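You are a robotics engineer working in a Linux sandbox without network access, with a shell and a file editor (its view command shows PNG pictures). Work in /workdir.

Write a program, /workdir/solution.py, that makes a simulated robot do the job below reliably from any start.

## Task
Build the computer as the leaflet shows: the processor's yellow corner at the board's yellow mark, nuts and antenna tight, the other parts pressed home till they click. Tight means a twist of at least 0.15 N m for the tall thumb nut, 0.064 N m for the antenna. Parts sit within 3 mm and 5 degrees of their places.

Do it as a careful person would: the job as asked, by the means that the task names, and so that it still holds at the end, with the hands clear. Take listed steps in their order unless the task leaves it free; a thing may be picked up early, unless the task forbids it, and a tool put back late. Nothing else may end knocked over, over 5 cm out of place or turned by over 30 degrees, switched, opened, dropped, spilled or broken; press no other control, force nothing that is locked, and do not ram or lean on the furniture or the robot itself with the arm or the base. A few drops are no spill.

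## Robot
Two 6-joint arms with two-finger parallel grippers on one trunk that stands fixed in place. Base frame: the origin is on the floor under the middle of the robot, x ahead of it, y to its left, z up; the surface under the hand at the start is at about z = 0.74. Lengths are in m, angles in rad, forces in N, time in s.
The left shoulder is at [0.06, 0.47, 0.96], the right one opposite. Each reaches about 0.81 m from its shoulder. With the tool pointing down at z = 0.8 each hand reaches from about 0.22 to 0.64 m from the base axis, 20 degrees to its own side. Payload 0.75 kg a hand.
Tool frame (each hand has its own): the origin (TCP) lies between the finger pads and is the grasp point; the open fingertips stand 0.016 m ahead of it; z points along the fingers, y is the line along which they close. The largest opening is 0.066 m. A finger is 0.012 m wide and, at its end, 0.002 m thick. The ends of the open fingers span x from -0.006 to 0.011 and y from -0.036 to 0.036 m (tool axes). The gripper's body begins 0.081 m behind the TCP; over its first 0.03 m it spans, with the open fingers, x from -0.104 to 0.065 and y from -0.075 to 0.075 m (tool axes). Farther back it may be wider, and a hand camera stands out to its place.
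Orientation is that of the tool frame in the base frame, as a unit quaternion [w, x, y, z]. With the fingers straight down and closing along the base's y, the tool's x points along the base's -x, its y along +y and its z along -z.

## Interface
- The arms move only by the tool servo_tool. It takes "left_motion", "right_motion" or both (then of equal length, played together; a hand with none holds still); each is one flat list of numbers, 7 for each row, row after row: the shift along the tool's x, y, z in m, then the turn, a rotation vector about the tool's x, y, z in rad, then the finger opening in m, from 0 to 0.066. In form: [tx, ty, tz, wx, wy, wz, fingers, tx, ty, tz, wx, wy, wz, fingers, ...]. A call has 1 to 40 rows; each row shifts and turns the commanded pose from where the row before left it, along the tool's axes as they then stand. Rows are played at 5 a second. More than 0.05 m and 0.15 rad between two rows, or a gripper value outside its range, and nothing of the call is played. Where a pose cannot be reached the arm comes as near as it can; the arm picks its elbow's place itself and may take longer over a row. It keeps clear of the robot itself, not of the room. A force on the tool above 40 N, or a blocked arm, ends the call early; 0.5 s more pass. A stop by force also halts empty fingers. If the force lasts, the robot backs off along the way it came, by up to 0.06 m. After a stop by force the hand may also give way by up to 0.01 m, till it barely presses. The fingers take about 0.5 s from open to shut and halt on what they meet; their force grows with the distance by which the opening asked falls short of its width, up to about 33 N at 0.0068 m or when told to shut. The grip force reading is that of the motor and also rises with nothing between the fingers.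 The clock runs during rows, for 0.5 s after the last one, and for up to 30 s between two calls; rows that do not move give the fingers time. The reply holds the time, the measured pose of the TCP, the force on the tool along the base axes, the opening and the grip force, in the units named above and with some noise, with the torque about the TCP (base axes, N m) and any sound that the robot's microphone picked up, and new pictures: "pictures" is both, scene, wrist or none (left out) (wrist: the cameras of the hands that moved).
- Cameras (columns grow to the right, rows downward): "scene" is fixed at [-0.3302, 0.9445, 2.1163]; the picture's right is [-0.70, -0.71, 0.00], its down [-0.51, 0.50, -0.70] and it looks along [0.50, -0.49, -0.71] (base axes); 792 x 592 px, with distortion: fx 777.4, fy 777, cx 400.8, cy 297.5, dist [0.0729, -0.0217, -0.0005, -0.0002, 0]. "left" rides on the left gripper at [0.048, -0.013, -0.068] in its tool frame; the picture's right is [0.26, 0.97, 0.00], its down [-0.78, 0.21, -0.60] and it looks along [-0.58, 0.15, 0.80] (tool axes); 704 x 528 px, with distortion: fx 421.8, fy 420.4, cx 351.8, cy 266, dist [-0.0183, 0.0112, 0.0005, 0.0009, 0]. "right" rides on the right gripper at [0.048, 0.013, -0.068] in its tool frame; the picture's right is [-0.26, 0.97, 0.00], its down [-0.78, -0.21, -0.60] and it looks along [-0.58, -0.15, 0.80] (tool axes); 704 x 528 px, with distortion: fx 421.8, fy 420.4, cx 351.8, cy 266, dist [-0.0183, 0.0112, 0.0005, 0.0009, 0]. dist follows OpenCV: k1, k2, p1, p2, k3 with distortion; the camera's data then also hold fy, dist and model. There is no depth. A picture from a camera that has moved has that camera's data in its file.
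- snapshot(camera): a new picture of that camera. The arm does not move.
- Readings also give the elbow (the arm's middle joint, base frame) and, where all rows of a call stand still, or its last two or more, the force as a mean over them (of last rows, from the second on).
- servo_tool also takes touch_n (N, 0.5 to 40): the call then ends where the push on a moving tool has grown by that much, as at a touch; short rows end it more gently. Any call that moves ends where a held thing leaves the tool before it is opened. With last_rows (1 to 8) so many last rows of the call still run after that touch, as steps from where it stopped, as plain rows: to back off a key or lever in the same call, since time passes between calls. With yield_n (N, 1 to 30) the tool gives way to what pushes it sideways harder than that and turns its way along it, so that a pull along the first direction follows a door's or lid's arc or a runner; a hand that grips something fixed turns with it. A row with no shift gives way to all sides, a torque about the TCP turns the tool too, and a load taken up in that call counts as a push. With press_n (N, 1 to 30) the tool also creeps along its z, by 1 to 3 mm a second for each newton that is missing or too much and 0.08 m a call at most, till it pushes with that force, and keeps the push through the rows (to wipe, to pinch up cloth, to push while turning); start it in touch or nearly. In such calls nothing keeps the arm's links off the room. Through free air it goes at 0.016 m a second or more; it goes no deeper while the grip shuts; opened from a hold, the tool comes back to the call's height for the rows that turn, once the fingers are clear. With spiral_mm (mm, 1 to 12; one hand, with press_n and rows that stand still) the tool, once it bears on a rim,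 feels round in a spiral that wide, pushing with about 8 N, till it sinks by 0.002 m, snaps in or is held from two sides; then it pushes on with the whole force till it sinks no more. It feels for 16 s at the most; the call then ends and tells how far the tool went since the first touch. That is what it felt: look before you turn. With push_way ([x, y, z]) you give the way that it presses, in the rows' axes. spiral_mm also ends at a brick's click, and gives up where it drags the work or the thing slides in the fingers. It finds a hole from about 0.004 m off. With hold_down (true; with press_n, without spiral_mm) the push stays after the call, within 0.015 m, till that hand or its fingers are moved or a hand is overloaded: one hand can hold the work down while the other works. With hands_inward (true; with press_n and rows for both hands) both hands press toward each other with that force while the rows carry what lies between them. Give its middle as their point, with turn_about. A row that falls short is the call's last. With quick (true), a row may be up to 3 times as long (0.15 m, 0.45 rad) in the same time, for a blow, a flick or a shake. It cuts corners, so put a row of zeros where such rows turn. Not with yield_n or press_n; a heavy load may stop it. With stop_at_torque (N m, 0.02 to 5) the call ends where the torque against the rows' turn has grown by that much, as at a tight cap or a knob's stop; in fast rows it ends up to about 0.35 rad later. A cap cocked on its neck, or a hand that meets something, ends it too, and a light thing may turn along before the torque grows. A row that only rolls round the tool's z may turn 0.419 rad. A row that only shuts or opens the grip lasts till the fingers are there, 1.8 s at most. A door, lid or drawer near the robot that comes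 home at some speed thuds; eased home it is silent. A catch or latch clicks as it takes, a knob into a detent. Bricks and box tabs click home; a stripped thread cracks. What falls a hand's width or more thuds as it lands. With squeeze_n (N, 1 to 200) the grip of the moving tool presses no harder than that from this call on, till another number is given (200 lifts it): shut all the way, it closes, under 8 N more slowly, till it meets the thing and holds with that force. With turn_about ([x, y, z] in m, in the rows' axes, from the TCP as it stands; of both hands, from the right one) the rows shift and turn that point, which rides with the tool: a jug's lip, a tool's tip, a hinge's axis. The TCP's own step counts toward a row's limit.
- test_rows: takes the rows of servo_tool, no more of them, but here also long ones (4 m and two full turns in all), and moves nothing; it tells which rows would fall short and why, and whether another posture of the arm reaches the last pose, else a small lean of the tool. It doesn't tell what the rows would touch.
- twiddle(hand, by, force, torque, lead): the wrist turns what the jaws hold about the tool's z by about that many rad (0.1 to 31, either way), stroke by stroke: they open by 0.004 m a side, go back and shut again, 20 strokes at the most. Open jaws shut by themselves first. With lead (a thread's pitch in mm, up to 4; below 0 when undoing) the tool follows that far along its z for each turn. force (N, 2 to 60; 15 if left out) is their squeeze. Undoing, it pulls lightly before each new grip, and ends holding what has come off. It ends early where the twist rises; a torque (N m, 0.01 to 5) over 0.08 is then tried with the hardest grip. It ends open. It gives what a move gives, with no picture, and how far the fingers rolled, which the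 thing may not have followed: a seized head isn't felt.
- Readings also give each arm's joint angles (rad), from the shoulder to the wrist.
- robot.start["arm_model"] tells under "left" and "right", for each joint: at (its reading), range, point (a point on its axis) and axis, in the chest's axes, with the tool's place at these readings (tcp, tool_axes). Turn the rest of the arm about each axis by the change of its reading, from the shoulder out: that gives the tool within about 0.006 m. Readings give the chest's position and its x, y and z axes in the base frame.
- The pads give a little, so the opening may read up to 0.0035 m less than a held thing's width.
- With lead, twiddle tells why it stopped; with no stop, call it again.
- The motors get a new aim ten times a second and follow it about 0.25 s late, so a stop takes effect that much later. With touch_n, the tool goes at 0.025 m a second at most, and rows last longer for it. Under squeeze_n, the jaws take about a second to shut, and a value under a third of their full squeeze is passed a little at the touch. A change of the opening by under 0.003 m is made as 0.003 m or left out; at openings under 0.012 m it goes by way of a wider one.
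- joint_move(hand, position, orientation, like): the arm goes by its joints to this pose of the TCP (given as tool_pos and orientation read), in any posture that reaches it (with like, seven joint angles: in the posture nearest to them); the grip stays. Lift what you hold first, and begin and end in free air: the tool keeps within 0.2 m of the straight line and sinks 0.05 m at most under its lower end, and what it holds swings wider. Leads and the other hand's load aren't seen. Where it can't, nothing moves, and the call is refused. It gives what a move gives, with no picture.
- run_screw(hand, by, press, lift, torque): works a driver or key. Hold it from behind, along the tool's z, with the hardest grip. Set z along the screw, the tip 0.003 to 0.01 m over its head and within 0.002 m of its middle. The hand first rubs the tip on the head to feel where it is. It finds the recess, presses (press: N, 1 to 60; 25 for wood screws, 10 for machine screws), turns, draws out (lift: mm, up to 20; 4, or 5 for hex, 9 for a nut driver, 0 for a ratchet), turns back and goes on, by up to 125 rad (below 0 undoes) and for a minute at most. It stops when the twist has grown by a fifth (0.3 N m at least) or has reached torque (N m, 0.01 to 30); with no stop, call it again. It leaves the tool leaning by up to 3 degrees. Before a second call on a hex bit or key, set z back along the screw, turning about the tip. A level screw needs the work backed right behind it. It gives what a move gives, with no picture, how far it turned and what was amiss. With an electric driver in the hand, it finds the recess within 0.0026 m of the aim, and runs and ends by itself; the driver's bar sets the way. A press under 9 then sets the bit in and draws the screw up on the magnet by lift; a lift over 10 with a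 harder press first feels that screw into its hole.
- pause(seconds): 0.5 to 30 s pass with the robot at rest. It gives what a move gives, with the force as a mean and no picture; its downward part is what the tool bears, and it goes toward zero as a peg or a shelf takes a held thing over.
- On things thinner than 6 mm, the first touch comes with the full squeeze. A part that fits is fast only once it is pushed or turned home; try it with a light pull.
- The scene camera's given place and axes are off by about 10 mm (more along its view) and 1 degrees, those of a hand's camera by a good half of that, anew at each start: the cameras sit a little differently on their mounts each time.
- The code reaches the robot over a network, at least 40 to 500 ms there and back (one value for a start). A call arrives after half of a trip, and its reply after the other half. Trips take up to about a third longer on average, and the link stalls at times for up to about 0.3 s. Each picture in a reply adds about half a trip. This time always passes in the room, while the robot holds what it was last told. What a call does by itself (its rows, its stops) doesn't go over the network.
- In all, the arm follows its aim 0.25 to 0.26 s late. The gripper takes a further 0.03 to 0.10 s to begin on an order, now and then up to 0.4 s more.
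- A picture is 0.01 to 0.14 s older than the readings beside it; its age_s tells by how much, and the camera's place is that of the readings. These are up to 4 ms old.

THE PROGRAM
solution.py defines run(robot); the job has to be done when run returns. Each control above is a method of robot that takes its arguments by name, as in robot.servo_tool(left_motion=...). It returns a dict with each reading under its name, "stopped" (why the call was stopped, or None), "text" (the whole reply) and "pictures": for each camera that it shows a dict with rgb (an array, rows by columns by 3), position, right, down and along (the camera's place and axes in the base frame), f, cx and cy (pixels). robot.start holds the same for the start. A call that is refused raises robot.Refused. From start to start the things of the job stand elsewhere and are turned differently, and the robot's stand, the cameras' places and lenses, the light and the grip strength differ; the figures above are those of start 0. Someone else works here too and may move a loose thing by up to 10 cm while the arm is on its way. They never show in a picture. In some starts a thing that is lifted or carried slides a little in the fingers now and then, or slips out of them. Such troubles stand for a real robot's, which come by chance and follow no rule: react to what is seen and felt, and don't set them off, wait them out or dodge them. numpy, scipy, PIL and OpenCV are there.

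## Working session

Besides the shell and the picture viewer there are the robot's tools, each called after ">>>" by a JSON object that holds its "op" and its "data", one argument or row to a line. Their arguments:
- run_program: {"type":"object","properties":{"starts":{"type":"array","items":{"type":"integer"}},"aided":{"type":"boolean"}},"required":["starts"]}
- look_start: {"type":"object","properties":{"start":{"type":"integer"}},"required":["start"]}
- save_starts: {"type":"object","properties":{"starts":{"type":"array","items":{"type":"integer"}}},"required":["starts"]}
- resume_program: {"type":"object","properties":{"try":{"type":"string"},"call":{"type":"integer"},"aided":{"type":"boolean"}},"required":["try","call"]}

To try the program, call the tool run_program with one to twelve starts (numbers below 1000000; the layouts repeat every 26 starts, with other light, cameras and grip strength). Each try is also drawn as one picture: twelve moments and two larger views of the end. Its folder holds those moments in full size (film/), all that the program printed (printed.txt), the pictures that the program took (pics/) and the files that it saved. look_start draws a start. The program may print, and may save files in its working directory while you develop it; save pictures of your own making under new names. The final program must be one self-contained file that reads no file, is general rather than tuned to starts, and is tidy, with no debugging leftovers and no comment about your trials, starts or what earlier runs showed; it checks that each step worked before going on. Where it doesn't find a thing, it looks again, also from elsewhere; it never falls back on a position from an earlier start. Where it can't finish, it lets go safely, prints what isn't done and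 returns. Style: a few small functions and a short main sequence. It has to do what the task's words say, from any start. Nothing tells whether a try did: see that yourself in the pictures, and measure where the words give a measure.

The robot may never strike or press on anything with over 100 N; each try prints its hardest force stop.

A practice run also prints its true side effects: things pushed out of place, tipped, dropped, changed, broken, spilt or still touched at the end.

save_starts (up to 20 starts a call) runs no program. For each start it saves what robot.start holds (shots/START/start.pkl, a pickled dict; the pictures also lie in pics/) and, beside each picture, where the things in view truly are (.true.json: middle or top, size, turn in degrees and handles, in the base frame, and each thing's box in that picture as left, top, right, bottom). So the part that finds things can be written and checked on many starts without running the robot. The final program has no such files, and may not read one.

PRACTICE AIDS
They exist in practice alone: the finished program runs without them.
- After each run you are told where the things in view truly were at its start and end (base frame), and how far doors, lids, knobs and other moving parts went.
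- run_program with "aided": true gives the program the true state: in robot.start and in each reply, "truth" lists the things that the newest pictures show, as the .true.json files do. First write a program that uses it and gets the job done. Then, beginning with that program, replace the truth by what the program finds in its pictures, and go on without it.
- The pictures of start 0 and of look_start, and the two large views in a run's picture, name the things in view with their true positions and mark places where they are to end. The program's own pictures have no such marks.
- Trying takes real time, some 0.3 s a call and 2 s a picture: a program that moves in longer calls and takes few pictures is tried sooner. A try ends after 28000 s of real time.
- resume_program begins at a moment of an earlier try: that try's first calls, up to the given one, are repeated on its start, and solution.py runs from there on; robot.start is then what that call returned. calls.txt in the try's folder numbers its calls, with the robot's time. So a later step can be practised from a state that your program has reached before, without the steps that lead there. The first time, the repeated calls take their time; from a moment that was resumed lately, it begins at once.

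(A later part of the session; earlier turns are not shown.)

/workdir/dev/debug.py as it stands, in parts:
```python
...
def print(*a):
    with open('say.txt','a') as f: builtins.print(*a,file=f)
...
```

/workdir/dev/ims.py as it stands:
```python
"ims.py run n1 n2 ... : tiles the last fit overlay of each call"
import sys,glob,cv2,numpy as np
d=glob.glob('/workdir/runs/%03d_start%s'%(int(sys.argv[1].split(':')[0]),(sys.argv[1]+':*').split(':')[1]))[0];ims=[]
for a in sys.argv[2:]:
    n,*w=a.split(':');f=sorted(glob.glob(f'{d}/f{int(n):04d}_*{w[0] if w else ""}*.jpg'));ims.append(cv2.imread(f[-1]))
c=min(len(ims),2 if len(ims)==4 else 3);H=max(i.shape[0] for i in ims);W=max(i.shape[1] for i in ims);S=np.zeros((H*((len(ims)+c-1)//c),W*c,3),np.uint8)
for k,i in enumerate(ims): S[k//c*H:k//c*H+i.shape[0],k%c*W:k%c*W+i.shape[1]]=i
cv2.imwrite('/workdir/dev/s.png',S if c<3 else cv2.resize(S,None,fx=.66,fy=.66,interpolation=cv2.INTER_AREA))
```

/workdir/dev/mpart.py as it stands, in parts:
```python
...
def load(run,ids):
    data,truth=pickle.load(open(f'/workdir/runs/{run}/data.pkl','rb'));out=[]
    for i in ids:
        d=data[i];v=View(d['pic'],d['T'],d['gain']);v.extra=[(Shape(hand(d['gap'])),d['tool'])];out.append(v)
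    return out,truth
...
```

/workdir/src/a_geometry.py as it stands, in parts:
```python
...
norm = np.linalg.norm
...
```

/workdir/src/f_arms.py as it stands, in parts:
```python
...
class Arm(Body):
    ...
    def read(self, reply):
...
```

>>> {"op": "resume_program", "data": {
  "try": "035_start46",
  "call": 186,
  "aided": true
}}

```text
start 46: the program ran to its end; ended at 1819 s after 804 calls; force stops 2, the hardest at 40 N; side effects: none; picture: runs/036_start46/film.png
truly, at the start (base frame, m): processor middle [0.631, 0.266, 0.759], turned -94.0 degrees; cooler middle [0.771, 0.284, 0.754], turned -107.0 degrees; tall thumb nut middle [0.632, 0.364, 0.76], turned -114.0 degrees; tall thumb nut middle [0.629, 0.417, 0.76], turned -55.0 degrees; cooler fan middle [0.751, 0.48, 0.748], turned -114.0 degrees; red memory stick middle [0.434, 0.326, 0.763], turned -85.0 degrees; white memory stick middle [0.431, 0.364, 0.763], turned -85.0 degrees; white memory stick middle [0.437, 0.288, 0.763], turned -85.0 degrees; red memory stick middle [0.44, 0.251, 0.763], turned -85.0 degrees; graphics card middle [0.653, -0.215, 0.782], turned -88.0 degrees; sound card middle [0.603, -0.216, 0.773], turned -88.0 degrees; teal drive middle [0.493, -0.167, 0.794], turned -83.0 degrees; teal drive middle [0.499, -0.215, 0.794], turned -83.0 degrees; purple heat sink middle [0.52, -0.328, 0.748], turned -85.0 degrees; yellow flash stick middle [0.353, -0.077, 0.77], turned -120.0 degrees; antenna middle [0.323, -0.129, 0.801], turned -120.0 degrees
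truly, at the end (base frame, m): cooler middle [0.445, 0.099, 0.783], turned -94.0 degrees; tall thumb nut middle [0.492, 0.095, 0.793], turned -123.0 degrees; tall thumb nut middle [0.4, 0.101, 0.793], turned -139.0 degrees; cooler fan middle [0.445, 0.099, 0.805], turned 176.0 degrees; red memory stick middle [0.449, 0.179, 0.778], turned -94.0 degrees; white memory stick middle [0.447, 0.156, 0.779], turned -94.0 degrees; white memory stick middle [0.44, 0.04, 0.778], turned 87.0 degrees; red memory stick middle [0.438, 0.017, 0.778], turned 87.0 degrees; graphics card middle [0.345, 0.124, 0.798], turned -93.0 degrees; sound card middle [0.298, 0.143, 0.788], turned -93.0 degrees; teal drive middle [0.457, -0.039, 0.801], turned -94.0 degrees; teal drive middle [0.455, -0.07, 0.801], turned -94.0 degrees; purple heat sink middle [0.318, 0.01, 0.768], turned -94.0 degrees; antenna middle [0.296, -0.048, 0.808], turned -138.0 degrees; memory holder middle [0.423, 0.314, 0.75], turned -86.0 degrees; antenna holder middle [0.339, -0.142, 0.751], turned -133.0 degrees
190 mishap I have lost the thumb nut
calls 990 pictures 178 clock 1819.3 cpu 71
```

```bash
cd /workdir && cat dev/say.sh; bash dev/say.sh 036 46 186 330 170 | head -120
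```

```text
# say.sh RUN START FROM TO [width] : the log between two calls
d=$(ls -d /workdir/runs/$(printf %03d $((10#$1)))_start${2}* | head -1)
awk -v a=${3:-0} -v b=${4:-99999} '{ if ($2=="fit") n=$3; else if ($1==">"||$1=="!") n=$2; else if ($2=="#") n=$3; else if ($3=="#") n=$4; else if ($2=="kept") n=$3; if (n+0>=a && n+0<=b) print }' $d/say.txt | cut -c1-${5:-170}
   . fit 190 left thumb nut 0.02 226 u 0.6 [ 0.1 -0.6  0.2 -0.  -0.  -0.1]
   . fit 190 left thumb nut 0.09 232 u 2.5 [ 8.3 23.3  0.1  0.  -0.   0.2]
190 mishap I have lost the thumb nut
== kept 190 mishap  t 344.1
   . left travel [0.532 0.404 1.006] spare 0.007 1
   . fit 198 left board 0.0 0 u 0.0 [0. 0. 0. 0. 0. 0.]
   . fit 198 left processor stand 0.84 92 u 2.8 [-1.6  3.4 -2.6  0.2  0.3  0.2]
   . fit 198 left memory rack 0.0 0 u 0.0 [0. 0. 0. 0. 0. 0.]
   . fit 198 left drive rack 0.0 0 u 0.0 [0. 0. 0. 0. 0. 0.]
   . fit 198 left holder 0.0 0 u 0.0 [0. 0. 0. 0. 0. 0.]
   . fit 198 left card rack 0.0 0 u 0.0 [0. 0. 0. 0. 0. 0.]
   . fit 198 left thumb nut 0.78 79 u 1.3 [ 1.  -0.1  0.3  0.  -0.   0.1]
   . fit 198 left fan 0.89 86 u 1.8 [-0.3 -1.5  0.3 -0.  -0.  -0.2]
   . fit 198 left heat sink 0.0 0 u 0.0 [0. 0. 0. 0. 0. 0.]
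   . fit 198 left thumb nut 0.04 80 u 0.3 [ 0.5 -0.2  0.2  0.5  1.  -0. ]
   . recognise thumb nut True table 0.0392 0.62 [0.633 0.38 ] 0
   . fit 198 left thumb nut 0.0 0 u 0.0 [0. 0. 0. 0. 0. 0.]
   . recognise thumb nut True board 0.0 0.62 [0.046 0.   ] -30
   . fit 198 left thumb nut 0.36 56 u 1.6 [-10.8   7.2   0.    0.    0.    0. ]
   . recognise thumb nut True table 0.3622 0.5744 [0.548 0.396] 0
   . left travel [0.45  0.446 1.006] spare 0.007 1
   . fit 200 left board 0.92 184 u 3.2 [ 0.3  2.2 -1.6  0.1  0.   0.2]
   . fit 200 left processor stand 0.71 34 u 1.0 [ 0.2 -0.6  0.2 -0.  -0.  -0. ]
   . fit 200 left memory rack 0.92 350 u 2.9 [-0.9  1.3 -0.   0.  -0.  -0.5]
   . fit 200 left drive rack 0.0 0 u 0.0 [0. 0. 0. 0. 0. 0.]
   . fit 200 left holder 0.0 0 u 0.0 [0. 0. 0. 0. 0. 0.]
   . fit 200 left card rack 0.0 0 u 0.0 [0. 0. 0. 0. 0. 0.]
   . fit 200 left thumb nut 0.91 85 u 1.3 [ 0.4 -0.6  0.2  0.  -0.  -0.4]
   . fit 200 left fan 0.83 84 u 1.2 [-0.2 -0.6  0.2 -0.  -0.  -0.1]
   . fit 200 left heat sink 0.0 0 u 0.0 [0. 0. 0. 0. 0. 0.]
   . fit 200 left thumb nut 0.02 83 u 0.1 [ 0.   0.1 -0.  -0.3  0.   0. ]
   . recognise thumb nut True table 0.0155 0.62 [0.633 0.38 ] 0
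   . fit 200 left thumb nut 0.0 0 u 0.0 [0. 0. 0. 0. 0. 0.]
   . recognise thumb nut True board 0.0 0.62 [0.046 0.   ] -30
   . fit 200 left thumb nut 0.49 78 u 0.5 [-3.  -2.3 -0.  -0.   0.  -0.4]
   . recognise thumb nut True table 0.4916 0.6846 [0.544 0.4  ] 0
   . fit 200 left thumb nut 0.49 78 u 1.8 [12.8 -6.1 -0.  -0.  -0.  -0.5]
   . recognise thumb nut True table 0.4928 0.6243 [0.528 0.404] 0
   . fit 200 left thumb nut 0.79 198 u 0.6 [ 0.3 -2.3  0.   0.   0.   3.7]
   . recognise thumb nut False table 0.7944 0.7267 [0.556 0.396] -15
   . fit 200 left thumb nut 0.37 124 u 0.6 [ 1.3  2.8  0.  -0.   0.   3.7]
   . recognise thumb nut False table 0.3698 0.6822 [0.532 0.404] 150
   . fit 200 left thumb nut 0.35 128 u 1.0 [-7.6  0.9 -0.   0.   0.  -3.2]
   . recognise thumb nut False table 0.3544 0.6457 [0.552 0.404] 105
   . fit 200 left thumb nut 0.39 120 u 0.0 [-0.1  0.2  0.  -0.  -0.  -0.3]
   . recognise thumb nut False table 0.3879 0.6252 [0.552 0.392] -120
   . plan [ -9.1   0.   38.8   0.  -65.    0. ] -0.0 [-0.18  1.    0.98 -0.01  1.44 -0.01] [-0.98  0.77  1.71  1.81  0.82 -2.47]
   . left travel [0.558 0.393 0.807] spare 0.007 1
   . fit 202 left thumb nut 0.84 282 u 2.7 [-1.5  0.   0.3  0.   0.1  0.1]
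   . fit 202 left thumb nut 0.84 139 u 0.3 [-0.1 -0.  -0.  -0.   0.   0. ]
   . fit 204 left thumb nut 0.85 294 u 0.9 [ 0.2 -0.2  0.1  0.  -0.   0.1]
   . fit 204 left thumb nut 0.91 51 u 0.4 [-0.1 -0.  -0.  -0.2 -0.2 -0. ]
   . at grip [-0.2  0.3 -0.2 -0.   0.2  0.1]
shut # 214 p [558.1 394.  759.8] lag [-0.  4. -0. -0.  0.  3.] F [-9.   0.1  5. ] gap 19.4
haul # 215 p [557.3 394.4 776. ] lag [ -0. -32.  -3.  -1.   6.   0.] F [19.9 -4.3 -6.2] gap 19.4
== kept 216 picked thumb nut t 382.1
   . left travel [0.489 0.109 0.847] spare 0.004 2
   . watch 5
   . right travel [ 0.485 -0.057  0.911] spare 0.007 1
   . fit 220 right board 0.78 900 u 1.9 [-0.5 -1.2  0.1  0.   0.1 -0.1]
   . fit 220 left board 0.0 0 u 0.0 [0. 0. 0. 0. 0. 0.]
   . fit 220 right board 0.78 900 u 0.5 [-0.5 -1.5  0.4  0.1  0.  -0.2]
   . fit 220 left board 0.0 0 u 0.0 [0. 0. 0. 0. 0. 0.]
   . fit 220 right thumb nut 0.81 75 u 0.7 [-0.1  0.3 -0.8  0.2  0.7  0. ]
   . fit 220 left thumb nut 0.68 254 u 1.0 [ 0.5 -0.1  0.6  0.2 -0.3 -0.1]
  > 220 [ 3.9  1.2 37.   0.4 -0.8  0.2] [ 4.1  2.  36.1  0.8 -0.3  0.2] 0.81 F [-0.9  0.8  3.7] true z 69 [ 3.6 12.3 -0.6] 1
   . fit 222 right board 0.77 900 u 1.7 [-0.2 -0.5 -0.2  0.  -0.   0. ]
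   . fit 222 left board 0.87 319 u 1.7 [-0.  -1.2 -0.  -0.1 -0.1 -0. ]
   . fit 222 right thumb nut 0.88 79 u 1.0 [-0.  -0.1 -0.4 -0.   0.2 -0. ]
   . fit 222 left thumb nut 0.63 224 u 1.4 [-0.2  0.   0.3  0.1  0.  -0. ]
  > 222 [-0.7  2.1 15.1  0.3  0.   0.3] [-0.7  3.5 14.7  0.5  0.4  0.1] 0.88 F [ 1.6 -1.5  3. ] true z 48 [ 2.9 12.6 -1. ] 0
   . fit 227 right board 0.77 900 u 1.0 [ 0.2  0.2  0.1  0.   0.  -0. ]
   . fit 227 left board 0.8 450 u 1.5 [-0.  -0.1 -0.  -0.2  0.   0.1]
   . fit 227 right thumb nut 0.87 83 u 0.6 [ 0.3 -0.  -0.1 -0.1 -0.  -0. ]
   . fit 227 left thumb nut 0.69 210 u 1.0 [-0.1 -0.1  0.2 -0.1 -0.1  0. ]
  > 227 [-0.2 -0.6 11.   0.2  0.  -0.1] [-0.1 -1.1 11.4  0.2 -0.2 -0.1] 0.87 F [-0.4  0.3 -5.2] true z 44 [ 3.1 12.3 -1.3] 0
   . fit 233 right board 0.77 900 u 0.6 [ 0.3 -0.  -0.   0.  -0.  -0. ]
   . fit 233 left board 0.73 627 u 3.7 [-0.3 -0.7 -0.3 -0.3  0.1  0.2]
   . fit 233 right thumb nut 0.9 86 u 0.2 [-0.   0.   0.  -0.   0.1  0. ]
   . fit 233 left thumb nut 0.66 185 u 0.8 [-0.   0.2  0.1  0.2 -0.1  0. ]
  > 233 [-0.4 -0.3  5.2 -0.2  0.1 -0. ] [-0.3  0.1  5.5  0.2  0.1  0. ] 0.9 F [-8.2  6.9 10.7] true z 39 [ 4.1 12.6 -1.3] 0
   . right travel [ 0.3  -0.46  1.02] spare 0.007 1
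   . stroke 5.393 0.0046 0.0194 ('true z 38',)
   . stroke 5.384 0.0038 0.0194 ('true z 37',)
   . stroke 5.384 0.0029 0.0194 ('true z 37',)
   . stroke 5.371 0.002 0.0194 ('true z 35',)
   . stroke 5.393 0.0012 0.0194 ('true z 35',)
   . stroke 5.386 0.0003 0.0194 ('true z 34',)
   . stroke 5.382 0.0 0.0194 ('true z 33',)
  ! 314 servo_tool {'stop_at_torque': 0.105} stopped in row 8 (left hand): the torque grew by the amount asked; the commanded pose is now the measured one []
   . stroke 0.99 0.0 0.0194 ('true z 33',)
  ! 323 servo_tool {'stop_at_torque': 0.105} stopped in row 3 (left hand): the torque grew by the amount asked; the commanded pose is now the measured one []
   . stroke 0.14 0.0 0.0194 ('true z 33',)
   . twists [0.   0.   0.14 0.22 0.22 0.32 0.03 0.12 0.15 0.28] 0.019
```

View /workdir/runs/036_start46/film.png

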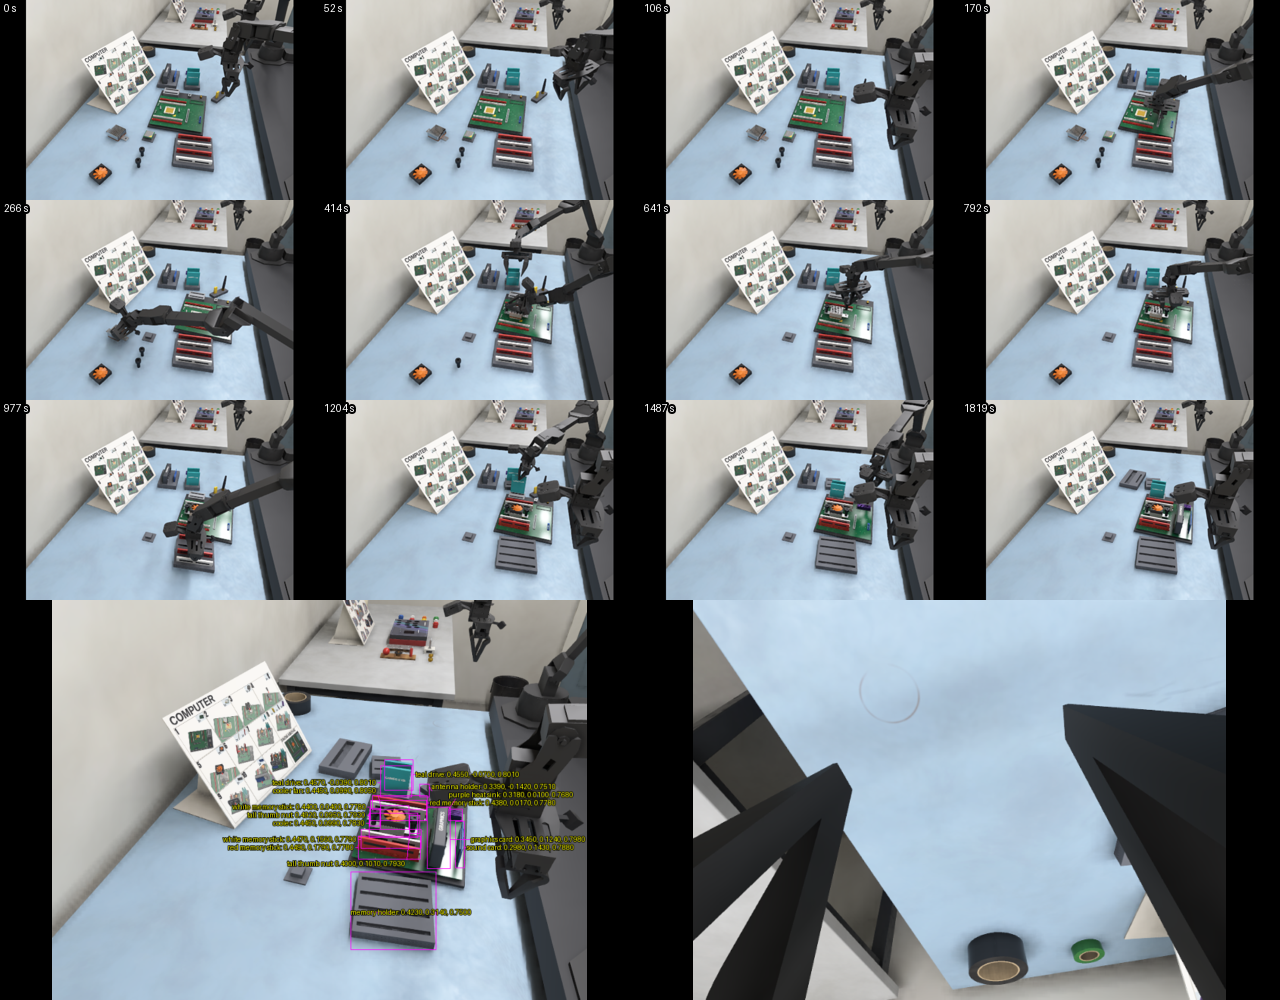

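>>> {"op": "resume_program", "data": {
  "try": "035_start75",
  "call": 952,
  "aided": true
}}

```text
start 75: the program ran to its end; ended at 2328 s after 132 calls; force stops 3, the hardest at 40 N; side effects: none; picture: runs/037_start75/film.png
truly, at the start (base frame, m): processor middle [0.645, 0.254, 0.759], turned -107.0 degrees; cooler middle [0.646, 0.342, 0.754], turned -92.0 degrees; tall thumb nut middle [0.663, 0.45, 0.76], turned -61.0 degrees; tall thumb nut middle [0.541, 0.41, 0.76], turned -104.0 degrees; cooler fan middle [0.75, 0.356, 0.748], turned -86.0 degrees; red memory stick middle [0.453, 0.308, 0.763], turned -79.0 degrees; white memory stick middle [0.445, 0.345, 0.763], turned -79.0 degrees; white memory stick middle [0.46, 0.27, 0.763], turned -79.0 degrees; red memory stick middle [0.467, 0.233, 0.763], turned -79.0 degrees; graphics card middle [0.756, -0.311, 0.782], turned -89.0 degrees; sound card middle [0.706, -0.312, 0.773], turned -89.0 degrees; teal drive middle [0.548, -0.235, 0.794], turned -88.0 degrees; teal drive middle [0.55, -0.283, 0.794], turned -88.0 degrees; purple heat sink middle [0.433, -0.245, 0.748], turned -99.0 degrees; yellow flash stick middle [0.326, -0.117, 0.77], turned -73.0 degrees; antenna middle [0.343, -0.175, 0.801], turned -73.0 degrees
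truly, at the end (base frame, m): cooler middle [0.424, 0.07, 0.783], turned -94.0 degrees; tall thumb nut middle [0.47, 0.066, 0.793], turned -113.0 degrees; tall thumb nut middle [0.378, 0.073, 0.793], turned 175.0 degrees; cooler fan middle [0.424, 0.07, 0.805], turned 175.0 degrees; red memory stick middle [0.428, 0.15, 0.778], turned -94.0 degrees; white memory stick middle [0.426, 0.127, 0.778], turned -94.0 degrees; white memory stick middle [0.418, 0.012, 0.778], turned 86.0 degrees; red memory stick middle [0.416, -0.011, 0.778], turned 86.0 degrees; graphics card middle [0.323, 0.097, 0.798], turned -94.0 degrees; sound card middle [0.268, 0.116, 0.787], turned -94.0 degrees; teal drive middle [0.434, -0.068, 0.801], turned -94.0 degrees; teal drive middle [0.432, -0.099, 0.801], turned -94.0 degrees; purple heat sink middle [0.296, -0.018, 0.768], turned -94.0 degrees; yellow flash stick middle [0.333, -0.079, 0.777], turned -95.0 degrees; antenna middle [0.273, -0.075, 0.808], turned -44.0 degrees; memory holder middle [0.455, 0.291, 0.75], turned -78.0 degrees
calls 1084 pictures 32 clock 2328.0 cpu 16
```

>>> {"op": "resume_program", "data": {
  "try": "035_start39",
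  "call": 1052,
  "aided": true
}}

```text
start 39: the program ran to its end; ended at 2108 s after 48 calls; force stops 1, the hardest at 40 N; side effects: none; picture: runs/038_start39/film.png
truly, at the start (base frame, m): processor middle [0.685, 0.243, 0.759], turned -111.0 degrees; cooler middle [0.731, 0.33, 0.754], turned -101.0 degrees; tall thumb nut middle [0.63, 0.393, 0.76], turned -60.0 degrees; tall thumb nut middle [0.61, 0.302, 0.76], turned -124.0 degrees; cooler fan middle [0.776, 0.436, 0.748], turned -95.0 degrees; red memory stick middle [0.498, 0.303, 0.763], turned -86.0 degrees; white memory stick middle [0.495, 0.341, 0.763], turned -86.0 degrees; white memory stick middle [0.501, 0.265, 0.763], turned -86.0 degrees; red memory stick middle [0.504, 0.227, 0.763], turned -86.0 degrees; graphics card middle [0.707, -0.325, 0.782], turned -95.0 degrees; sound card middle [0.658, -0.321, 0.773], turned -95.0 degrees; teal drive middle [0.543, -0.23, 0.794], turned -81.0 degrees; teal drive middle [0.55, -0.278, 0.794], turned -81.0 degrees; purple heat sink middle [0.491, -0.362, 0.748], turned -70.0 degrees; yellow flash stick middle [0.385, -0.131, 0.77], turned -121.0 degrees; antenna middle [0.355, -0.182, 0.801], turned -121.0 degrees
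truly, at the end (base frame, m): cooler middle [0.431, 0.068, 0.783], turned -89.0 degrees; tall thumb nut middle [0.386, 0.067, 0.793], turned -139.0 degrees; tall thumb nut middle [0.478, 0.068, 0.793], turned 167.0 degrees; cooler fan middle [0.431, 0.068, 0.805], turned -88.0 degrees; red memory stick middle [0.428, 0.148, 0.778], turned -89.0 degrees; white memory stick middle [0.429, 0.125, 0.778], turned -88.0 degrees; white memory stick middle [0.431, 0.009, 0.779], turned -89.0 degrees; red memory stick middle [0.431, -0.014, 0.778], turned -88.0 degrees; graphics card middle [0.329, 0.085, 0.798], turned -88.0 degrees; sound card middle [0.281, 0.099, 0.788], turned -88.0 degrees; teal drive middle [0.454, -0.068, 0.801], turned -89.0 degrees; teal drive middle [0.455, -0.099, 0.801], turned -89.0 degrees; purple heat sink middle [0.312, -0.031, 0.768], turned -89.0 degrees; yellow flash stick middle [0.355, -0.089, 0.777], turned -89.0 degrees; antenna middle [0.295, -0.09, 0.808], turned -127.0 degrees; memory holder middle [0.495, 0.285, 0.75], turned -85.0 degrees
calls 1100 pictures 14 clock 2108.2 cpu 9
```

>>> {"op": "resume_program", "data": {
  "try": "035_start33",
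  "call": 841,
  "aided": true
}}

```text
start 33: the program ran to its end; ended at 1963 s after 131 calls; force stops 0; side effects: none; picture: runs/039_start33/film.png
truly, at the start (base frame, m): processor middle [0.682, 0.282, 0.759], turned -72.0 degrees; cooler middle [0.711, 0.37, 0.754], turned -98.0 degrees; tall thumb nut middle [0.496, 0.416, 0.76], turned -90.0 degrees; tall thumb nut middle [0.436, 0.479, 0.76], turned -81.0 degrees; cooler fan middle [0.728, 0.488, 0.748], turned -65.0 degrees; red memory stick middle [0.506, 0.32, 0.763], turned -90.0 degrees; white memory stick middle [0.506, 0.358, 0.763], turned -90.0 degrees; white memory stick middle [0.506, 0.282, 0.763], turned -90.0 degrees; red memory stick middle [0.506, 0.244, 0.763], turned -90.0 degrees; graphics card middle [0.672, -0.265, 0.782], turned -63.0 degrees; sound card middle [0.628, -0.288, 0.773], turned -63.0 degrees; teal drive middle [0.496, -0.171, 0.794], turned -97.0 degrees; teal drive middle [0.491, -0.219, 0.794], turned -97.0 degrees; purple heat sink middle [0.479, -0.323, 0.748], turned -97.0 degrees; yellow flash stick middle [0.405, -0.225, 0.77], turned -101.0 degrees; antenna middle [0.394, -0.284, 0.801], turned -101.0 degrees
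truly, at the end (base frame, m): cooler middle [0.432, 0.094, 0.783], turned -89.0 degrees; tall thumb nut middle [0.479, 0.094, 0.793], turned -39.0 degrees; tall thumb nut middle [0.387, 0.092, 0.793], turned -152.0 degrees; cooler fan middle [0.432, 0.094, 0.805], turned -88.0 degrees; red memory stick middle [0.429, 0.174, 0.778], turned -89.0 degrees; white memory stick middle [0.43, 0.151, 0.778], turned -89.0 degrees; white memory stick middle [0.432, 0.035, 0.778], turned -88.0 degrees; red memory stick middle [0.432, 0.012, 0.778], turned -88.0 degrees; graphics card middle [0.33, 0.111, 0.798], turned -88.0 degrees; sound card middle [0.282, 0.126, 0.788], turned -88.0 degrees; teal drive middle [0.456, -0.073, 0.801], turned -89.0 degrees; teal drive middle [0.456, -0.042, 0.801], turned -89.0 degrees; purple heat sink middle [0.313, -0.005, 0.768], turned -89.0 degrees; yellow flash stick middle [0.356, -0.063, 0.777], turned -89.0 degrees; antenna middle [0.296, -0.065, 0.808], turned -52.0 degrees; antenna holder middle [0.399, -0.254, 0.751], turned -100.0 degrees
calls 972 pictures 30 clock 1962.8 cpu 15
```

```bash
cd /workdir; ls runs | tail -4
```

```text
036_start46
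037_start75
038_start39
039_start33
```

```bash
cd /workdir && bash dev/say.sh 037 75 952 1090 190 | grep -v "fit .* board" | head -150
```

```text
   . fit 954 right card rack 0.68 784 u 3.3 [-0.2 -0.2 -2.   0.   0.2 -0.9]
   . fit 954 right sound card 0.98 88 u 1.9 [ 0.4 -0.5 -0.6 -0.7  0.1 -0.2]
   . fit 956 right card rack 0.68 826 u 3.4 [ 0.4  0.2 -0.8  0.1  0.1  0.1]
   . fit 956 right sound card 0.95 152 u 0.5 [-0.  -0.  -0.   0.4  0.1  0.2]
   . at grip [ 0.  -0.2  0.  -0.4 -0.   0.2]
shut # 964 p [ 699.5 -323.3  792.7] lag [ 0.  4.  1. -4.  0.  9.] F [-4.9  0.6  2.5] gap 7.1
haul # 965 p [ 682.8 -321.3  793.4] lag [  6. -28.   3.  -3.   4.  11.] F [23.1 -1.2 -5.8] gap 7.1
haul # 966 p [ 661.6 -312.3  793.5] lag [  7. -27.  -2.  -9.   6.  19.] F [21.7 -0.6 -6.2] gap 7.1
   . fit 971 right card rack 0.63 795 u 1.4 [ 0.1  0.7  0.1  0.1  0.1 -0.4]
   . fit 971 right card rack 0.64 795 u 1.4 [ 0.2  0.7  0.1  0.1  0.1 -0.3]
   . slid card rack [ 0.2  1.5 -2.4  0.   0.3 -0.1] from home [-59.1   2.3  -2.4   0.1   0.3 -30.1]
   . plan [-12.5  -8.6  71.   31.3 -31.3  86. ] 0.0 [ 0.02  1.    0.91  0.83  0.94 -1.37] [ 1.01  0.71  1.43  0.81  0.44 -1.03]
   . right travel [ 0.689 -0.328  0.863] spare 0.0036 2
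   . fit 973 right card rack 0.66 715 u 1.7 [ 0.1  0.9 -0.2  0.   0.  -0.1]
   . fit 973 right graphics card 0.68 536 u 1.4 [ 0.3  0.1 -0.7 -0.2  0.  -0.1]
   . fit 975 right card rack 0.63 900 u 1.6 [-0.2  0.4 -0.2  0.   0.1  0. ]
   . fit 975 right card rack 0.63 900 u 1.3 [-0.2  0.5 -0.2  0.   0.1  0. ]
   . fit 975 right graphics card 0.68 769 u 0.8 [ 0.1  0.5 -0.2  0.1 -0.   0.1]
   . at grip [ 0.2 -0.3 -0.2 -0.4  0.3  0.3]
shut # 986 p [ 690.4 -327.7  813.1] lag [-1.  4. -0. -1.  0.  5.] F [-9.6  1.   2.9] gap 26.6
haul # 987 p [ 687.4 -329.   814.7] lag [  0. -55.  -2.   2.   6.   2.] F [  9.2   1.1 -11.3] gap 26.6
haul # 988 p [ 682.3 -328.9  817.3] lag [   2. -108.   -6.    2.    4.    9.] F [ 34.2   0.7 -21.3] gap 26.6
haul # 989 p [ 682.3 -328.5  818.9] lag [   3. -160.   -9.    9.   -2.    7.] F [ 16.7   0.2 -11.3] gap 26.6
  ! 990 servo_tool {} stopped in row 7 (right hand): the force on the tool passed its limit at 40 N (the readings are from after the stop); the commanded pose is now the measured one []
== kept 990 picked graphics card t 2100.6
   . right travel [0.321 0.086 0.863] spare 0.0044 5
  ! 991 servo_tool {} stopped in row 8 (right hand): the force on the tool passed its limit at 40 N (the readings are from after the stop); the commanded pose is now the measured one []
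   . right travel [0.321 0.086 0.863] spare 0.0044 5
   . watch 14
   . left travel [0.266 0.219 0.932] spare 0.007 1
   . fit 996 left graphics card 0.67 650 u 1.5 [ 0.5 -1.1  0.4  0.4 -0.4 -0.4]
   . fit 996 right graphics card 0.52 880 u 3.5 [-1.2  1.2 -0.1  0.2  0.9  0.4]
   . fit 996 left graphics card 0.68 648 u 0.5 [ 0.7 -1.3  0.4  0.4 -0.5 -0.4]
   . fit 996 right graphics card 0.51 880 u 3.8 [-1.4  1.4 -0.2  0.3  1.   0.5]
  > 996 [ 4.  -0.4 27.3 -0.9 -1.2  0.1] [ 2.9 -1.5 26.3 -0.4 -0.6  0. ] 0.67 F [-0.5 -0.9  0.2] true z 45 [-2.6 -1.6 -0.1] 1
   . fit 998 left graphics card 0.62 623 u 0.9 [ 0.5 -0.   0.   0.1 -0.3 -0.1]
   . fit 998 right graphics card 0.52 875 u 2.8 [-0.8  1.   0.4  0.4  0.4  0.3]
   . fit 998 left graphics card 0.63 619 u 0.8 [ 1.5 -1.  -0.1 -0.3 -1.  -0.4]
   . fit 998 right graphics card 0.54 875 u 4.6 [-1.8  1.9  0.5  0.7  1.1  0.6]
  > 998 [ 1.1 -1.2 10.1 -0.3 -0.  -0.2] [ 0.5 -0.5  9.9  0.2  0.1  0. ] 0.62 F [0.3 0.  1.9] true z 29 [-3.3 -0.7 -0.3] 1
   . fit 1003 left graphics card 0.61 621 u 1.0 [ 0.4 -0.1 -0.2 -0.1 -0.3  0. ]
   . fit 1003 right graphics card 0.55 875 u 1.3 [-0.3  0.5  0.2  0.2  0.2  0.1]
   . fit 1003 left graphics card 0.64 613 u 1.0 [ 1.7 -1.2 -0.5 -0.6 -1.1 -0.4]
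   . fit 1003 right graphics card 0.53 875 u 3.9 [-1.6  1.2  0.3  0.3  1.   0.4]
  > 1003 [ 0.3 -0.9  9.1 -0.3  0.2 -0.5] [ 0.6 -0.6  9.2 -0.3  0.  -0.4] 0.61 F [ -8.2 -12.5  -1.2] true z 27 [-3.4 -0.2  1. ] 1
   . fit 1009 left graphics card 0.62 612 u 1.5 [ 0.2  0.3 -0.2  0.6 -0.2 -0.2]
   . fit 1009 right graphics card 0.58 870 u 1.3 [-0.3  0.4  0.1  0.1  0.3  0.1]
   . fit 1009 left graphics card 0.6 625 u 1.0 [-1.7  2.4 -0.1  1.8  1.2  0.8]
   . fit 1009 right graphics card 0.41 863 u 1.8 [-0.  -0.3  0.5 -0.3 -0.2 -0.2]
  > 1009 [-1.  -0.   2.  -0.1  0.   0.1] [-1.2  0.8  2.   0.6  0.1  0.1] 0.62 F [-0.2  0.4  1.8] true z 22 [-3.  -0.5  0.8] 1
press 5 # 1010 p [320.2  86.3 832.7] lag [  0.  23.   1. -13.   3.   3.] F [-6.7 -8.4  3.3] gap 26.6
press 11 # 1011 p [320.   86.8 832.1] lag [ -3.  39.   9.   4.   9. -22.] F [-1.7 -4.1  9.7] gap 26.6
press 17 # 1012 p [320.1  87.  831.6] lag [ -1.  53.  19. -12.  13.  -5.] F [-2.  -2.8 16. ] gap 26.6
  ! 1013 servo_tool {} None ['heard: snap']
press 22 # 1013 p [320.2  87.  830.9] lag [ -0.  65.  26. -16.  13.  -6.] F [-5.  -5.4 18.3] gap 26.6
   . fit 1017 left graphics card 0.6 692 u 1.1 [ 0.3 -0.5 -0.5  0.3  0.3 -0.1]
   . fit 1017 right graphics card 0.63 740 u 1.9 [-0.6  0.3  0.2  0.1  0.1  0.2]
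   . fit 1017 left graphics card 0.57 696 u 0.5 [-0.5  0.5 -0.6  1.1  0.9  0.5]
   . fit 1017 right graphics card 0.62 742 u 1.8 [ 0.2 -0.2  0.2 -0.2 -0.5 -0.1]
  > 1017 [-0.4  0.1  0.2 -0.5 -0.1 -0. ] [-0.6 -0.1 -0.1 -0.   0.3  0. ] 0.63 F [-0.9 -0.7 -6.7] true z 20 [-2.  -1.9 -0.3] 0
== kept 1017 placed graphics card t 2175.7
   . ===== sound card
   . left travel [0.3  0.46 1.02] spare 0.007 1
   . move card rack 1.3712 [ -0.  -48.7  51.5  23.5 -23.5  87.8] 0.0 [-40.    0.7   0.    0.    0.  -18. ]
   . right travel [ 0.626 -0.339  0.845] spare 0.0068 4
   . fit 1021 right card rack 0.02 457 u 0.6 [-0.5  0.1 -0.1 -0.   0.   0. ]
   . fit 1021 right card rack 0.87 328 u 3.9 [-33.  -11.9  -0.9  -0.1   0.    1.7]
   . fit 1021 right sound card 0.79 110 u 0.6 [-0.2 -0.   0.1  0.   0.1  0.2]
   . fit 1023 right card rack 0.83 290 u 1.3 [ 0.3  0.5  0.1 -0.   0.  -0.1]
   . fit 1023 right sound card 0.9 145 u 0.5 [-0.2  0.   0.2  0.1  0.3  0. ]
   . at grip [ 0.1  0.1  0.6  0.  -0.1  0.2]
shut # 1032 p [ 594.  -334.5  793.5] lag [ 0.  5. -0.  0.  6.  7.] F [ 4.4 -0.7  6. ] gap 1.0
haul # 1033 p [ 611.  -338.7  793.4] lag [ -3.   8. -11.  -5.   5.   7.] F [-14.3   0.4   3.5] gap 1.0
haul # 1034 p [ 631.9 -346.   794. ] lag [-5.  4. -6.  5.  2.  3.] F [-18.6  -1.    2. ] gap 1.0
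   . fit 1039 right card rack 0.91 292 u 1.7 [ 0.7  0.5  0.  -0.  -0.2 -0.4]
   . slid card rack [-1.   0.1 -2.6  0.1  0.3 -0.6] from home [-40.9   1.1  -2.6   0.1   0.3 -18.6]
   . plan [ -0.   -5.7  51.5  23.5 -23.5  87.8] 0.0 [ 0.08  1.06  0.79  0.62  1.11 -1.34] [ 1.14  0.79  1.28  0.4   0.57 -0.55]
   . right travel [ 0.663 -0.31   0.845] spare 0.002 1
   . fit 1041 right card rack 0.9 297 u 2.0 [ 0.3 -0.1 -0.4 -0.   0.   0.3]
   . fit 1041 right sound card 0.72 104 u 2.2 [-0.5 -0.3 -0.2  0.1 -0.6 -1.2]
   . fit 1043 right card rack 0.81 359 u 1.6 [ 0.3  0.  -0.1  0.   0.1  0.2]
   . fit 1043 right sound card 0.86 148 u 1.4 [-0.2 -0.   0.1 -0.3  0.8  0.7]
   . at grip [ 1.9 -0.   1.  -0.   0.1 -0.1]
shut # 1054 p [ 663.4 -311.3  791.9] lag [ 1.  5. -2. -3.  2.  4.] F [3.9 0.  3.8] gap 7.0
haul # 1055 p [ 660.5 -311.5  801.2] lag [  1. -47.   5.  -1.  -7.  -0.] F [-0.8  0.3 -7.6] gap 7.0
== kept 1056 picked sound card t 2246.8
   . right travel [0.275 0.107 0.842] spare 0.0046 4
   . watch 13
   . left travel [0.213 0.224 0.946] spare 0.007 1
   . fit 1060 left sound card 0.67 117 u 1.1 [-0.6  0.2  0.5  0.9  0.5  0.5]
   . fit 1060 right sound card 0.78 160 u 1.8 [-0.   0.5  0.5 -0.1 -0.5 -0.3]
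  > 1060 [ 2.  -1.3 28.5 -0.4 -0.9  0.1] [ 2.5 -0.5 27.6  0.4 -0.8  0.1] 0.78 F [-0.1 -0.6  3.5] true z 48 [-2.1 -1.8 -0. ] 1
   . fit 1062 left sound card 0.66 110 u 0.5 [ 0.   0.   0.2  0.1  0.1 -0. ]
   . fit 1062 right sound card 0.86 155 u 0.7 [ 0.1  0.1 -0.1  0.  -0.1  0. ]
  > 1062 [-0.2 -2.   9.1 -0.3 -0.   0.1] [ 0.  -1.7  9.4 -0.1 -0.2  0.1] 0.86 F [-4.9 -8.   3. ] true z 29 [-2.4 -1.5  0.8] 1
   . fit 1067 left sound card 0.62 111 u 0.9 [-0.2 -0.4 -0.1 -0.2  0.2  0.1]
   . fit 1067 right sound card 0.85 153 u 1.2 [ 0.2  0.2  0.1  0.  -0.3 -0.1]
  > 1067 [ 0.3 -0.8  8.4  0.   0.1 -0.5] [ 0.3 -0.9  8.4 -0.1 -0.2 -0.4] 0.85 F [-2.8 -6.9  2.4] true z 28 [-3.1 -1.8  0.8] 0
   . fit 1073 left sound card 0.62 112 u 0.7 [-0.  -0.2  0.2  0.   0.1  0. ]
   . fit 1073 right sound card 0.83 153 u 0.9 [-0.1  0.4  0.   0.3  0.  -0. ]
  > 1073 [ 0.   0.3  5.9  0.1 -0.2  0.3] [-0.2  0.5  6.3  0.5 -0.2  0.4] 0.83 F [ -5.5 -12.5   7.7] true z 26 [-2.3 -1.6  0.7] 0
  ! 1074 servo_tool {'press_n': 9, 'spiral_mm': 2.0, 'push_way': [0.4915303433078193, -0.004935499585011468, 0.8708464631905766]} None ['the right tool went since the first touch: [-0.0022, 
   . fit 1075 left sound card 0.54 94 u 1.3 [-0.1 -0.6  0.  -0.3 -0.1  0.4]
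   . fit 1075 right sound card 0.52 164 u 3.7 [ 0.6 -1.5  0.3 -2.  -0.5  0.1]
   . fit 1075 left sound card 0.61 93 u 0.5 [-0.  -2.1  0.4 -2.   0.   0.7]
   . fit 1075 right sound card 0.54 163 u 1.6 [ 0.6 -1.1  0.1 -0.9 -0.9 -0.6]
  > 1075 [-1.4  3.7  2.3  2.2 -1.7 -0.3] [-0.6  1.2  2.6 -0.1 -2.4  0. ] 0.54 F [ 9.7  3.5 13.4] true z 22 [-2.8 -1.3  1. ] 3
  ! 1076 servo_tool {} None ['heard: snap']
press 5 # 1076 p [273.6 108.  807.9] lag [ -9.  31. -32.   1.  62.   4.] F [ 7.9 -1.1 18.1] gap 7.0
   . fit 1080 left sound card 0.03 111 u 0.2 [ 0.1 -0.   0.1  0.  -0.  -0.1]
   . fit 1080 right sound card 0.04 129 u 0.7 [ 0.5 -0.   0.3  0.1  0.4 -0.3]
   . fit 1080 left sound card 0.59 130 u 3.9 [ -0.6   0.1  -0.4   1.5 -15.7   1.7]
   . fit 1080 right sound card 0.45 206 u 3.0 [ 1.7 -2.2  0.8 -3.5 -0.7 -0.2]
  > 1080 [ 0.   2.7 -0.   2.8 -2.6 -0.5] [ -0.1   0.5   0.    0.6 -19.    0.1] 0.59 F [ 2.9  6.3 -6.5] true z 19 [-2.3 -1.8 -0. ] 20
== kept 1080 placed sound card t 2315.5
   . left travel [0.3  0.46 1.02] spare 0.007 1
   . right travel [ 0.3  -0.46  1.02] spare 0.0056 2
calls 1084 pictures 32 clock 2328.0 cpu 16
```

```bash
cd /workdir && cat dev/lg.py; python3 dev/lg.py 037:75 1070 1082 right; grep "! 1074" runs/037_start75/say.txt; python3 dev/ims.py 037:75 1073:sound 1075:sound 1080:sound
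```

```text
"lg.py run from to side"
import pickle,numpy as np,sys,glob
np.set_printoptions(precision=3,suppress=True,linewidth=200)
D=pickle.load(open(glob.glob('/workdir/runs/%03d_start%s'%(int(sys.argv[1].split(':')[0]),(sys.argv[1]+':*').split(':')[1]))[0]+'/log.pkl','rb'))['log'];s=sys.argv[4];k=int(s=='right')
for l in D:
    if int(sys.argv[2])<=l['n']<=int(sys.argv[3]):
        r=l['r'];m=np.reshape(l['args'].get(s+'_motion',[]),(-1,7))
        print(l['n'],r['clock'],len(m),(np.linalg.norm(m[:8,:3],axis=1)*1e3).round().astype(int),l['q'][k],'F',r[s+'_ft_force'],'gap',r[s+'_finger_gap'],np.array(r[s+'_tool_pos'])*1e3,(r['stopped'] or '')[:20])
1070 2281.0 3 [1 0 0] [ 1.136  0.777  1.27   0.386  0.601 -0.522] F [-4.5, -8.1, 1.9] gap 0.007 [281.8 108.1 826. ] 
1071 2282.7 3 [1 0 0] [ 1.134  0.778  1.267  0.386  0.609 -0.532] F [-2.2, -3.7, 1.1] gap 0.007 [281.9 107.6 826.1] 
1072 2285.1 8 [3 3 3 3 3 0 0 0] [ 1.136  0.783  1.267  0.386  0.602 -0.534] F [-5.8, -12.0, 8.3] gap 0.007 [281.9 108.2 823.7] 
1073 2286.1 1 [0] [ 1.136  0.783  1.267  0.386  0.602 -0.534] F [-5.5, -12.5, 7.7] gap 0.007 [281.9 108.2 823.7] 
1074 2304.3 10 [0 0 0 0 0 0 0 0] [ 1.149  0.776  1.308  0.372  0.524 -0.518] F [9.3, 4.6, 15.2] gap 0.0071 [280.2 109.5 819.2] 
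1075 2305.4 1 [0] [ 1.149  0.776  1.308  0.37   0.524 -0.517] F [9.7, 3.5, 13.4] gap 0.0071 [280.1 109.5 819.2] 
1076 2308.6 6 [2 2 2 0 0 0] [ 1.14   0.774  1.333  0.44   0.489 -0.579] F [7.9, -1.1, 18.1] gap 0.0071 [281.8 108.6 816.7] 
1077 2310.9 7 [3 3 3 3 0 0 0] [ 1.145  0.763  1.367  0.445  0.435 -0.586] F [8.9, -3.2, 14.4] gap 0.0071 [282.  107.9 816.3] 
1078 2312.4 3 [0 0 0] [ 1.162  0.767  1.368  0.443  0.435 -0.576] F [4.8, -1.0, 5.8] gap 0.0196 [272.2 110.6 813.4] 
1079 2314.5 6 [14 14 10 10 10 10] [ 1.196  0.683  1.401  0.37   0.475 -0.483] F [2.7, 7.6, -6.2] gap 0.019 [252.5 109.5 846.6] 
1080 2315.5 1 [0] [ 1.196  0.68   1.402  0.372  0.477 -0.483] F [2.9, 6.3, -6.5] gap 0.019 [252.1 109.4 847.6] 
1081 2319.6 0 [] [ 1.197  0.678  1.402  0.372  0.476 -0.483] F [2.1, 6.6, -4.7] gap 0.019 [251.8 109.9 849.2] 
1082 2321.0 0 [] [ 1.197  0.677  1.402  0.372  0.476 -0.483] F [2.8, 6.3, -5.6] gap 0.019 [251.8 110.1 849.9] 
  ! 1074 servo_tool {'press_n': 9, 'spiral_mm': 2.0, 'push_way': [0.4915303433078193, -0.004935499585011468, 0.8708464631905766]} None ['the right tool went since the first touch: [-0.0022, 0.0015, -0.0041]']
```

```bash
cd /workdir && cat > /tmp/g.py <<'EOF'
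import pickle,glob,re,numpy as np
np.set_printoptions(precision=2,suppress=True,linewidth=200)
for d in sorted(glob.glob('/workdir/runs/03[0-9]_start*')):
    try: say=open(d+'/say.txt').read();D=pickle.load(open(d+'/log.pkl','rb'))
    except Exception: continue
    L={l['n']:l for l in D['log']}
    for nm,side in (('graphics','right'),('cooler','left')):
      for m in re.finditer(r'shut # (\d+)[^\n]*\n(?:(?!shut)[^\n]*\n){0,5}?== kept (\d+) picked '+nm,say):
        a,b=L[int(m[1])],L[int(m[2])];p0,p1=[np.array(x['r'][side+'_tool_pos']) for x in (a,b)];i=side=='right'
        print(d[-11:],nm,'r %.3f'%np.linalg.norm(p0[:2]-(.06,-.47 if i else .47)),'q',a['q'][i],'rise',((p1-p0)*1e3).round(),'F',b['r'][side+'_ft_force'])
EOF
python3 /tmp/g.py | sort -k2,2 -k4,4n
```

```text
034_start36 cooler r 0.556 q [-0.12  0.83  1.27  0.1   0.87 -0.48] rise [-2.  1. 30.] F [1.4, -0.1, -9.8]
034_start49 cooler r 0.597 q [-0.24  0.87  1.22  0.11  0.71 -0.29] rise [-3.  1. 34.] F [-0.1, 0.2, -8.6]
031_start49 cooler r 0.598 q [-0.24  0.87  1.21  0.1   0.72 -0.28] rise [-3.  2. 29.] F [0.6, 0.9, -8.6]
035_start75 cooler r 0.598 q [-0.24  0.87  1.21  0.11  0.71 -0.3 ] rise [-4.  1. 29.] F [-0.2, -0.1, -8.5]
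035_start31 cooler r 0.602 q [-0.25  0.91  1.14  0.01  0.78 -0.11] rise [-4.  1. 29.] F [-2.3, 0.6, -8.7]
034_start27 cooler r 0.618 q [-0.06  0.94  1.08  0.01  0.77 -0.06] rise [-5.  1. 27.] F [1.3, -0.8, -9.0]
034_start41 cooler r 0.627 q [-0.25  0.94  1.09  0.08  0.69 -0.21] rise [-3.  0. 27.] F [6.5, -1.7, -8.5]
035_start67 cooler r 0.628 q [-0.25  0.94  1.09  0.08  0.68 -0.2 ] rise [-4.  2. 24.] F [0.8, 0.5, -8.9]
035_start34 cooler r 0.633 q [-0.    0.95  1.08 -0.29  0.69  0.45] rise [-5. -0. 26.] F [7.0, 0.1, -9.1]
031_start42 cooler r 0.636 q [-0.03  0.99  1.   -0.2   0.76  0.34] rise [-3.  1. 27.] F [8.1, 0.0, -8.5]
035_start33 cooler r 0.654 q [-0.16  1.    1.    0.04  0.63 -0.09] rise [-2.  0. 30.] F [14.3, -2.6, -7.1]
035_start38 cooler r 0.672 q [-0.34  1.1   0.92  0.91  0.73 -1.38] rise [-2.  0. 30.] F [21.7, -7.8, -9.8]
035_start39 cooler r 0.678 q [-0.2   1.04  0.96 -0.02  0.52 -0.04] rise [-4.  1. 24.] F [4.7, -1.1, -8.7]
035_start40 cooler r 0.679 q [-0.23  1.06  0.93  0.23  0.56 -0.45] rise [-3.  0. 27.] F [18.2, -4.2, -9.0]
035_start50 cooler r 0.679 q [-0.26  1.07  0.98  0.9   0.58 -1.24] rise [-2.  0. 29.] F [19.5, -5.7, -9.9]
035_start29 cooler r 0.686 q [-0.14  1.11  0.95 -1.02  0.59  1.33] rise [-1.  0. 28.] F [17.7, -3.3, -10.1]
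031_start26 cooler r 0.694 q [-0.19  1.11  0.85  0.42  0.56 -0.73] rise [-2. -0. 25.] F [22.2, -4.7, -10.7]
031_start38 cooler r 0.695 q [-0.34  1.19  0.79  1.    0.72 -1.4 ] rise [-1.  1. 28.] F [23.9, -7.9, -10.4]
035_start35 cooler r 0.720 q [-0.22  1.17  0.83  0.83  0.4  -1.07] rise [-2.  1. 31.] F [19.6, -6.5, -11.9]
031_start35 cooler r 0.723 q [-0.22  1.18  0.8   0.8   0.41 -1.04] rise [-4.  0. 23.] F [20.1, -5.5, -12.4]
035_start46 cooler r 0.726 q [-0.24  1.19  0.73 -0.11  0.43  0.09] rise [-5.  0. 20.] F [15.9, -2.4, -9.9]
035_start29 graphics r 0.589 q [ 0.17  0.88  1.06  0.53  1.08 -1.44] rise [-5. -0. 25.] F [1.0, 0.9, -10.7]
039_start33 graphics r 0.589 q [ 0.12  0.91  1.07  0.74  1.11 -1.57] rise [ 0.  0. 42.] F [11.2, 1.6, -9.8]
035_start31 graphics r 0.593 q [ 0.22  0.96  0.91  0.36  1.17 -1.38] rise [-4. -1. 22.] F [-1.0, -0.7, -11.4]
035_start33 graphics r 0.596 q [ 0.13  1.01  0.86  0.71  1.28 -1.61] rise [-4. -2. 24.] F [0.6, -0.2, -9.4]
035_start50 graphics r 0.596 q [ 0.17  0.93  1.11  0.88  1.06 -1.66] rise [-4. -1. 24.] F [5.4, 1.4, -10.4]
034_start36 graphics r 0.605 q [ 0.18  0.92  1.12  0.92  1.01 -1.68] rise [-3. -1. 26.] F [6.7, 2.5, -10.8]
035_start40 graphics r 0.605 q [ 0.05  0.96  1.04  0.86  1.08 -1.7 ] rise [-5. -1. 22.] F [0.8, 0.1, -11.3]
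035_start39 graphics r 0.617 q [ 0.06  0.94  1.01  0.64  0.99 -1.46] rise [-5. -1. 20.] F [3.6, 1.6, -10.5]
035_start46 graphics r 0.623 q [ 0.23  0.97  0.94  0.66  1.04 -1.42] rise [-5. -1. 22.] F [2.2, 1.7, -10.9]
036_start46 graphics r 0.624 q [ 0.2   0.98  0.96  0.77  1.04 -1.5 ] rise [-1. -1. 39.] F [3.0, 0.2, -10.0]
035_start35 graphics r 0.626 q [ 0.12  0.96  1.    0.8   0.99 -1.54] rise [-4. -1. 21.] F [4.5, 0.0, -11.2]
035_start34 graphics r 0.632 q [ 0.17  0.97  1.03  0.88  0.94 -1.5 ] rise [-4. -2. 23.] F [-0.6, 0.8, -11.3]
037_start75 graphics r 0.654 q [ 0.02  1.02  0.89  0.82  0.95 -1.35] rise [-7.  0.  6.] F [-5.0, 0.7, -1.2]
035_start38 graphics r 0.655 q [ 0.14  1.09  0.83  0.93  1.01 -1.62] rise [-2. -1. 26.] F [14.8, 2.1, -9.4]
035_start75 graphics r 0.655 q [ 0.03  1.02  0.88  0.81  0.95 -1.34] rise [-7. -1.  4.] F [18.3, 0.7, -16.7]
034_start41 graphics r 0.664 q [ 0.03  1.03  1.01  1.15  0.82 -1.67] rise [-4. -1. 20.] F [12.3, 0.2, -12.2]
035_start67 graphics r 0.664 q [ 0.03  1.01  1.04  1.17  0.78 -1.66] rise [-4. -0. 21.] F [16.9, 1.1, -10.9]
```

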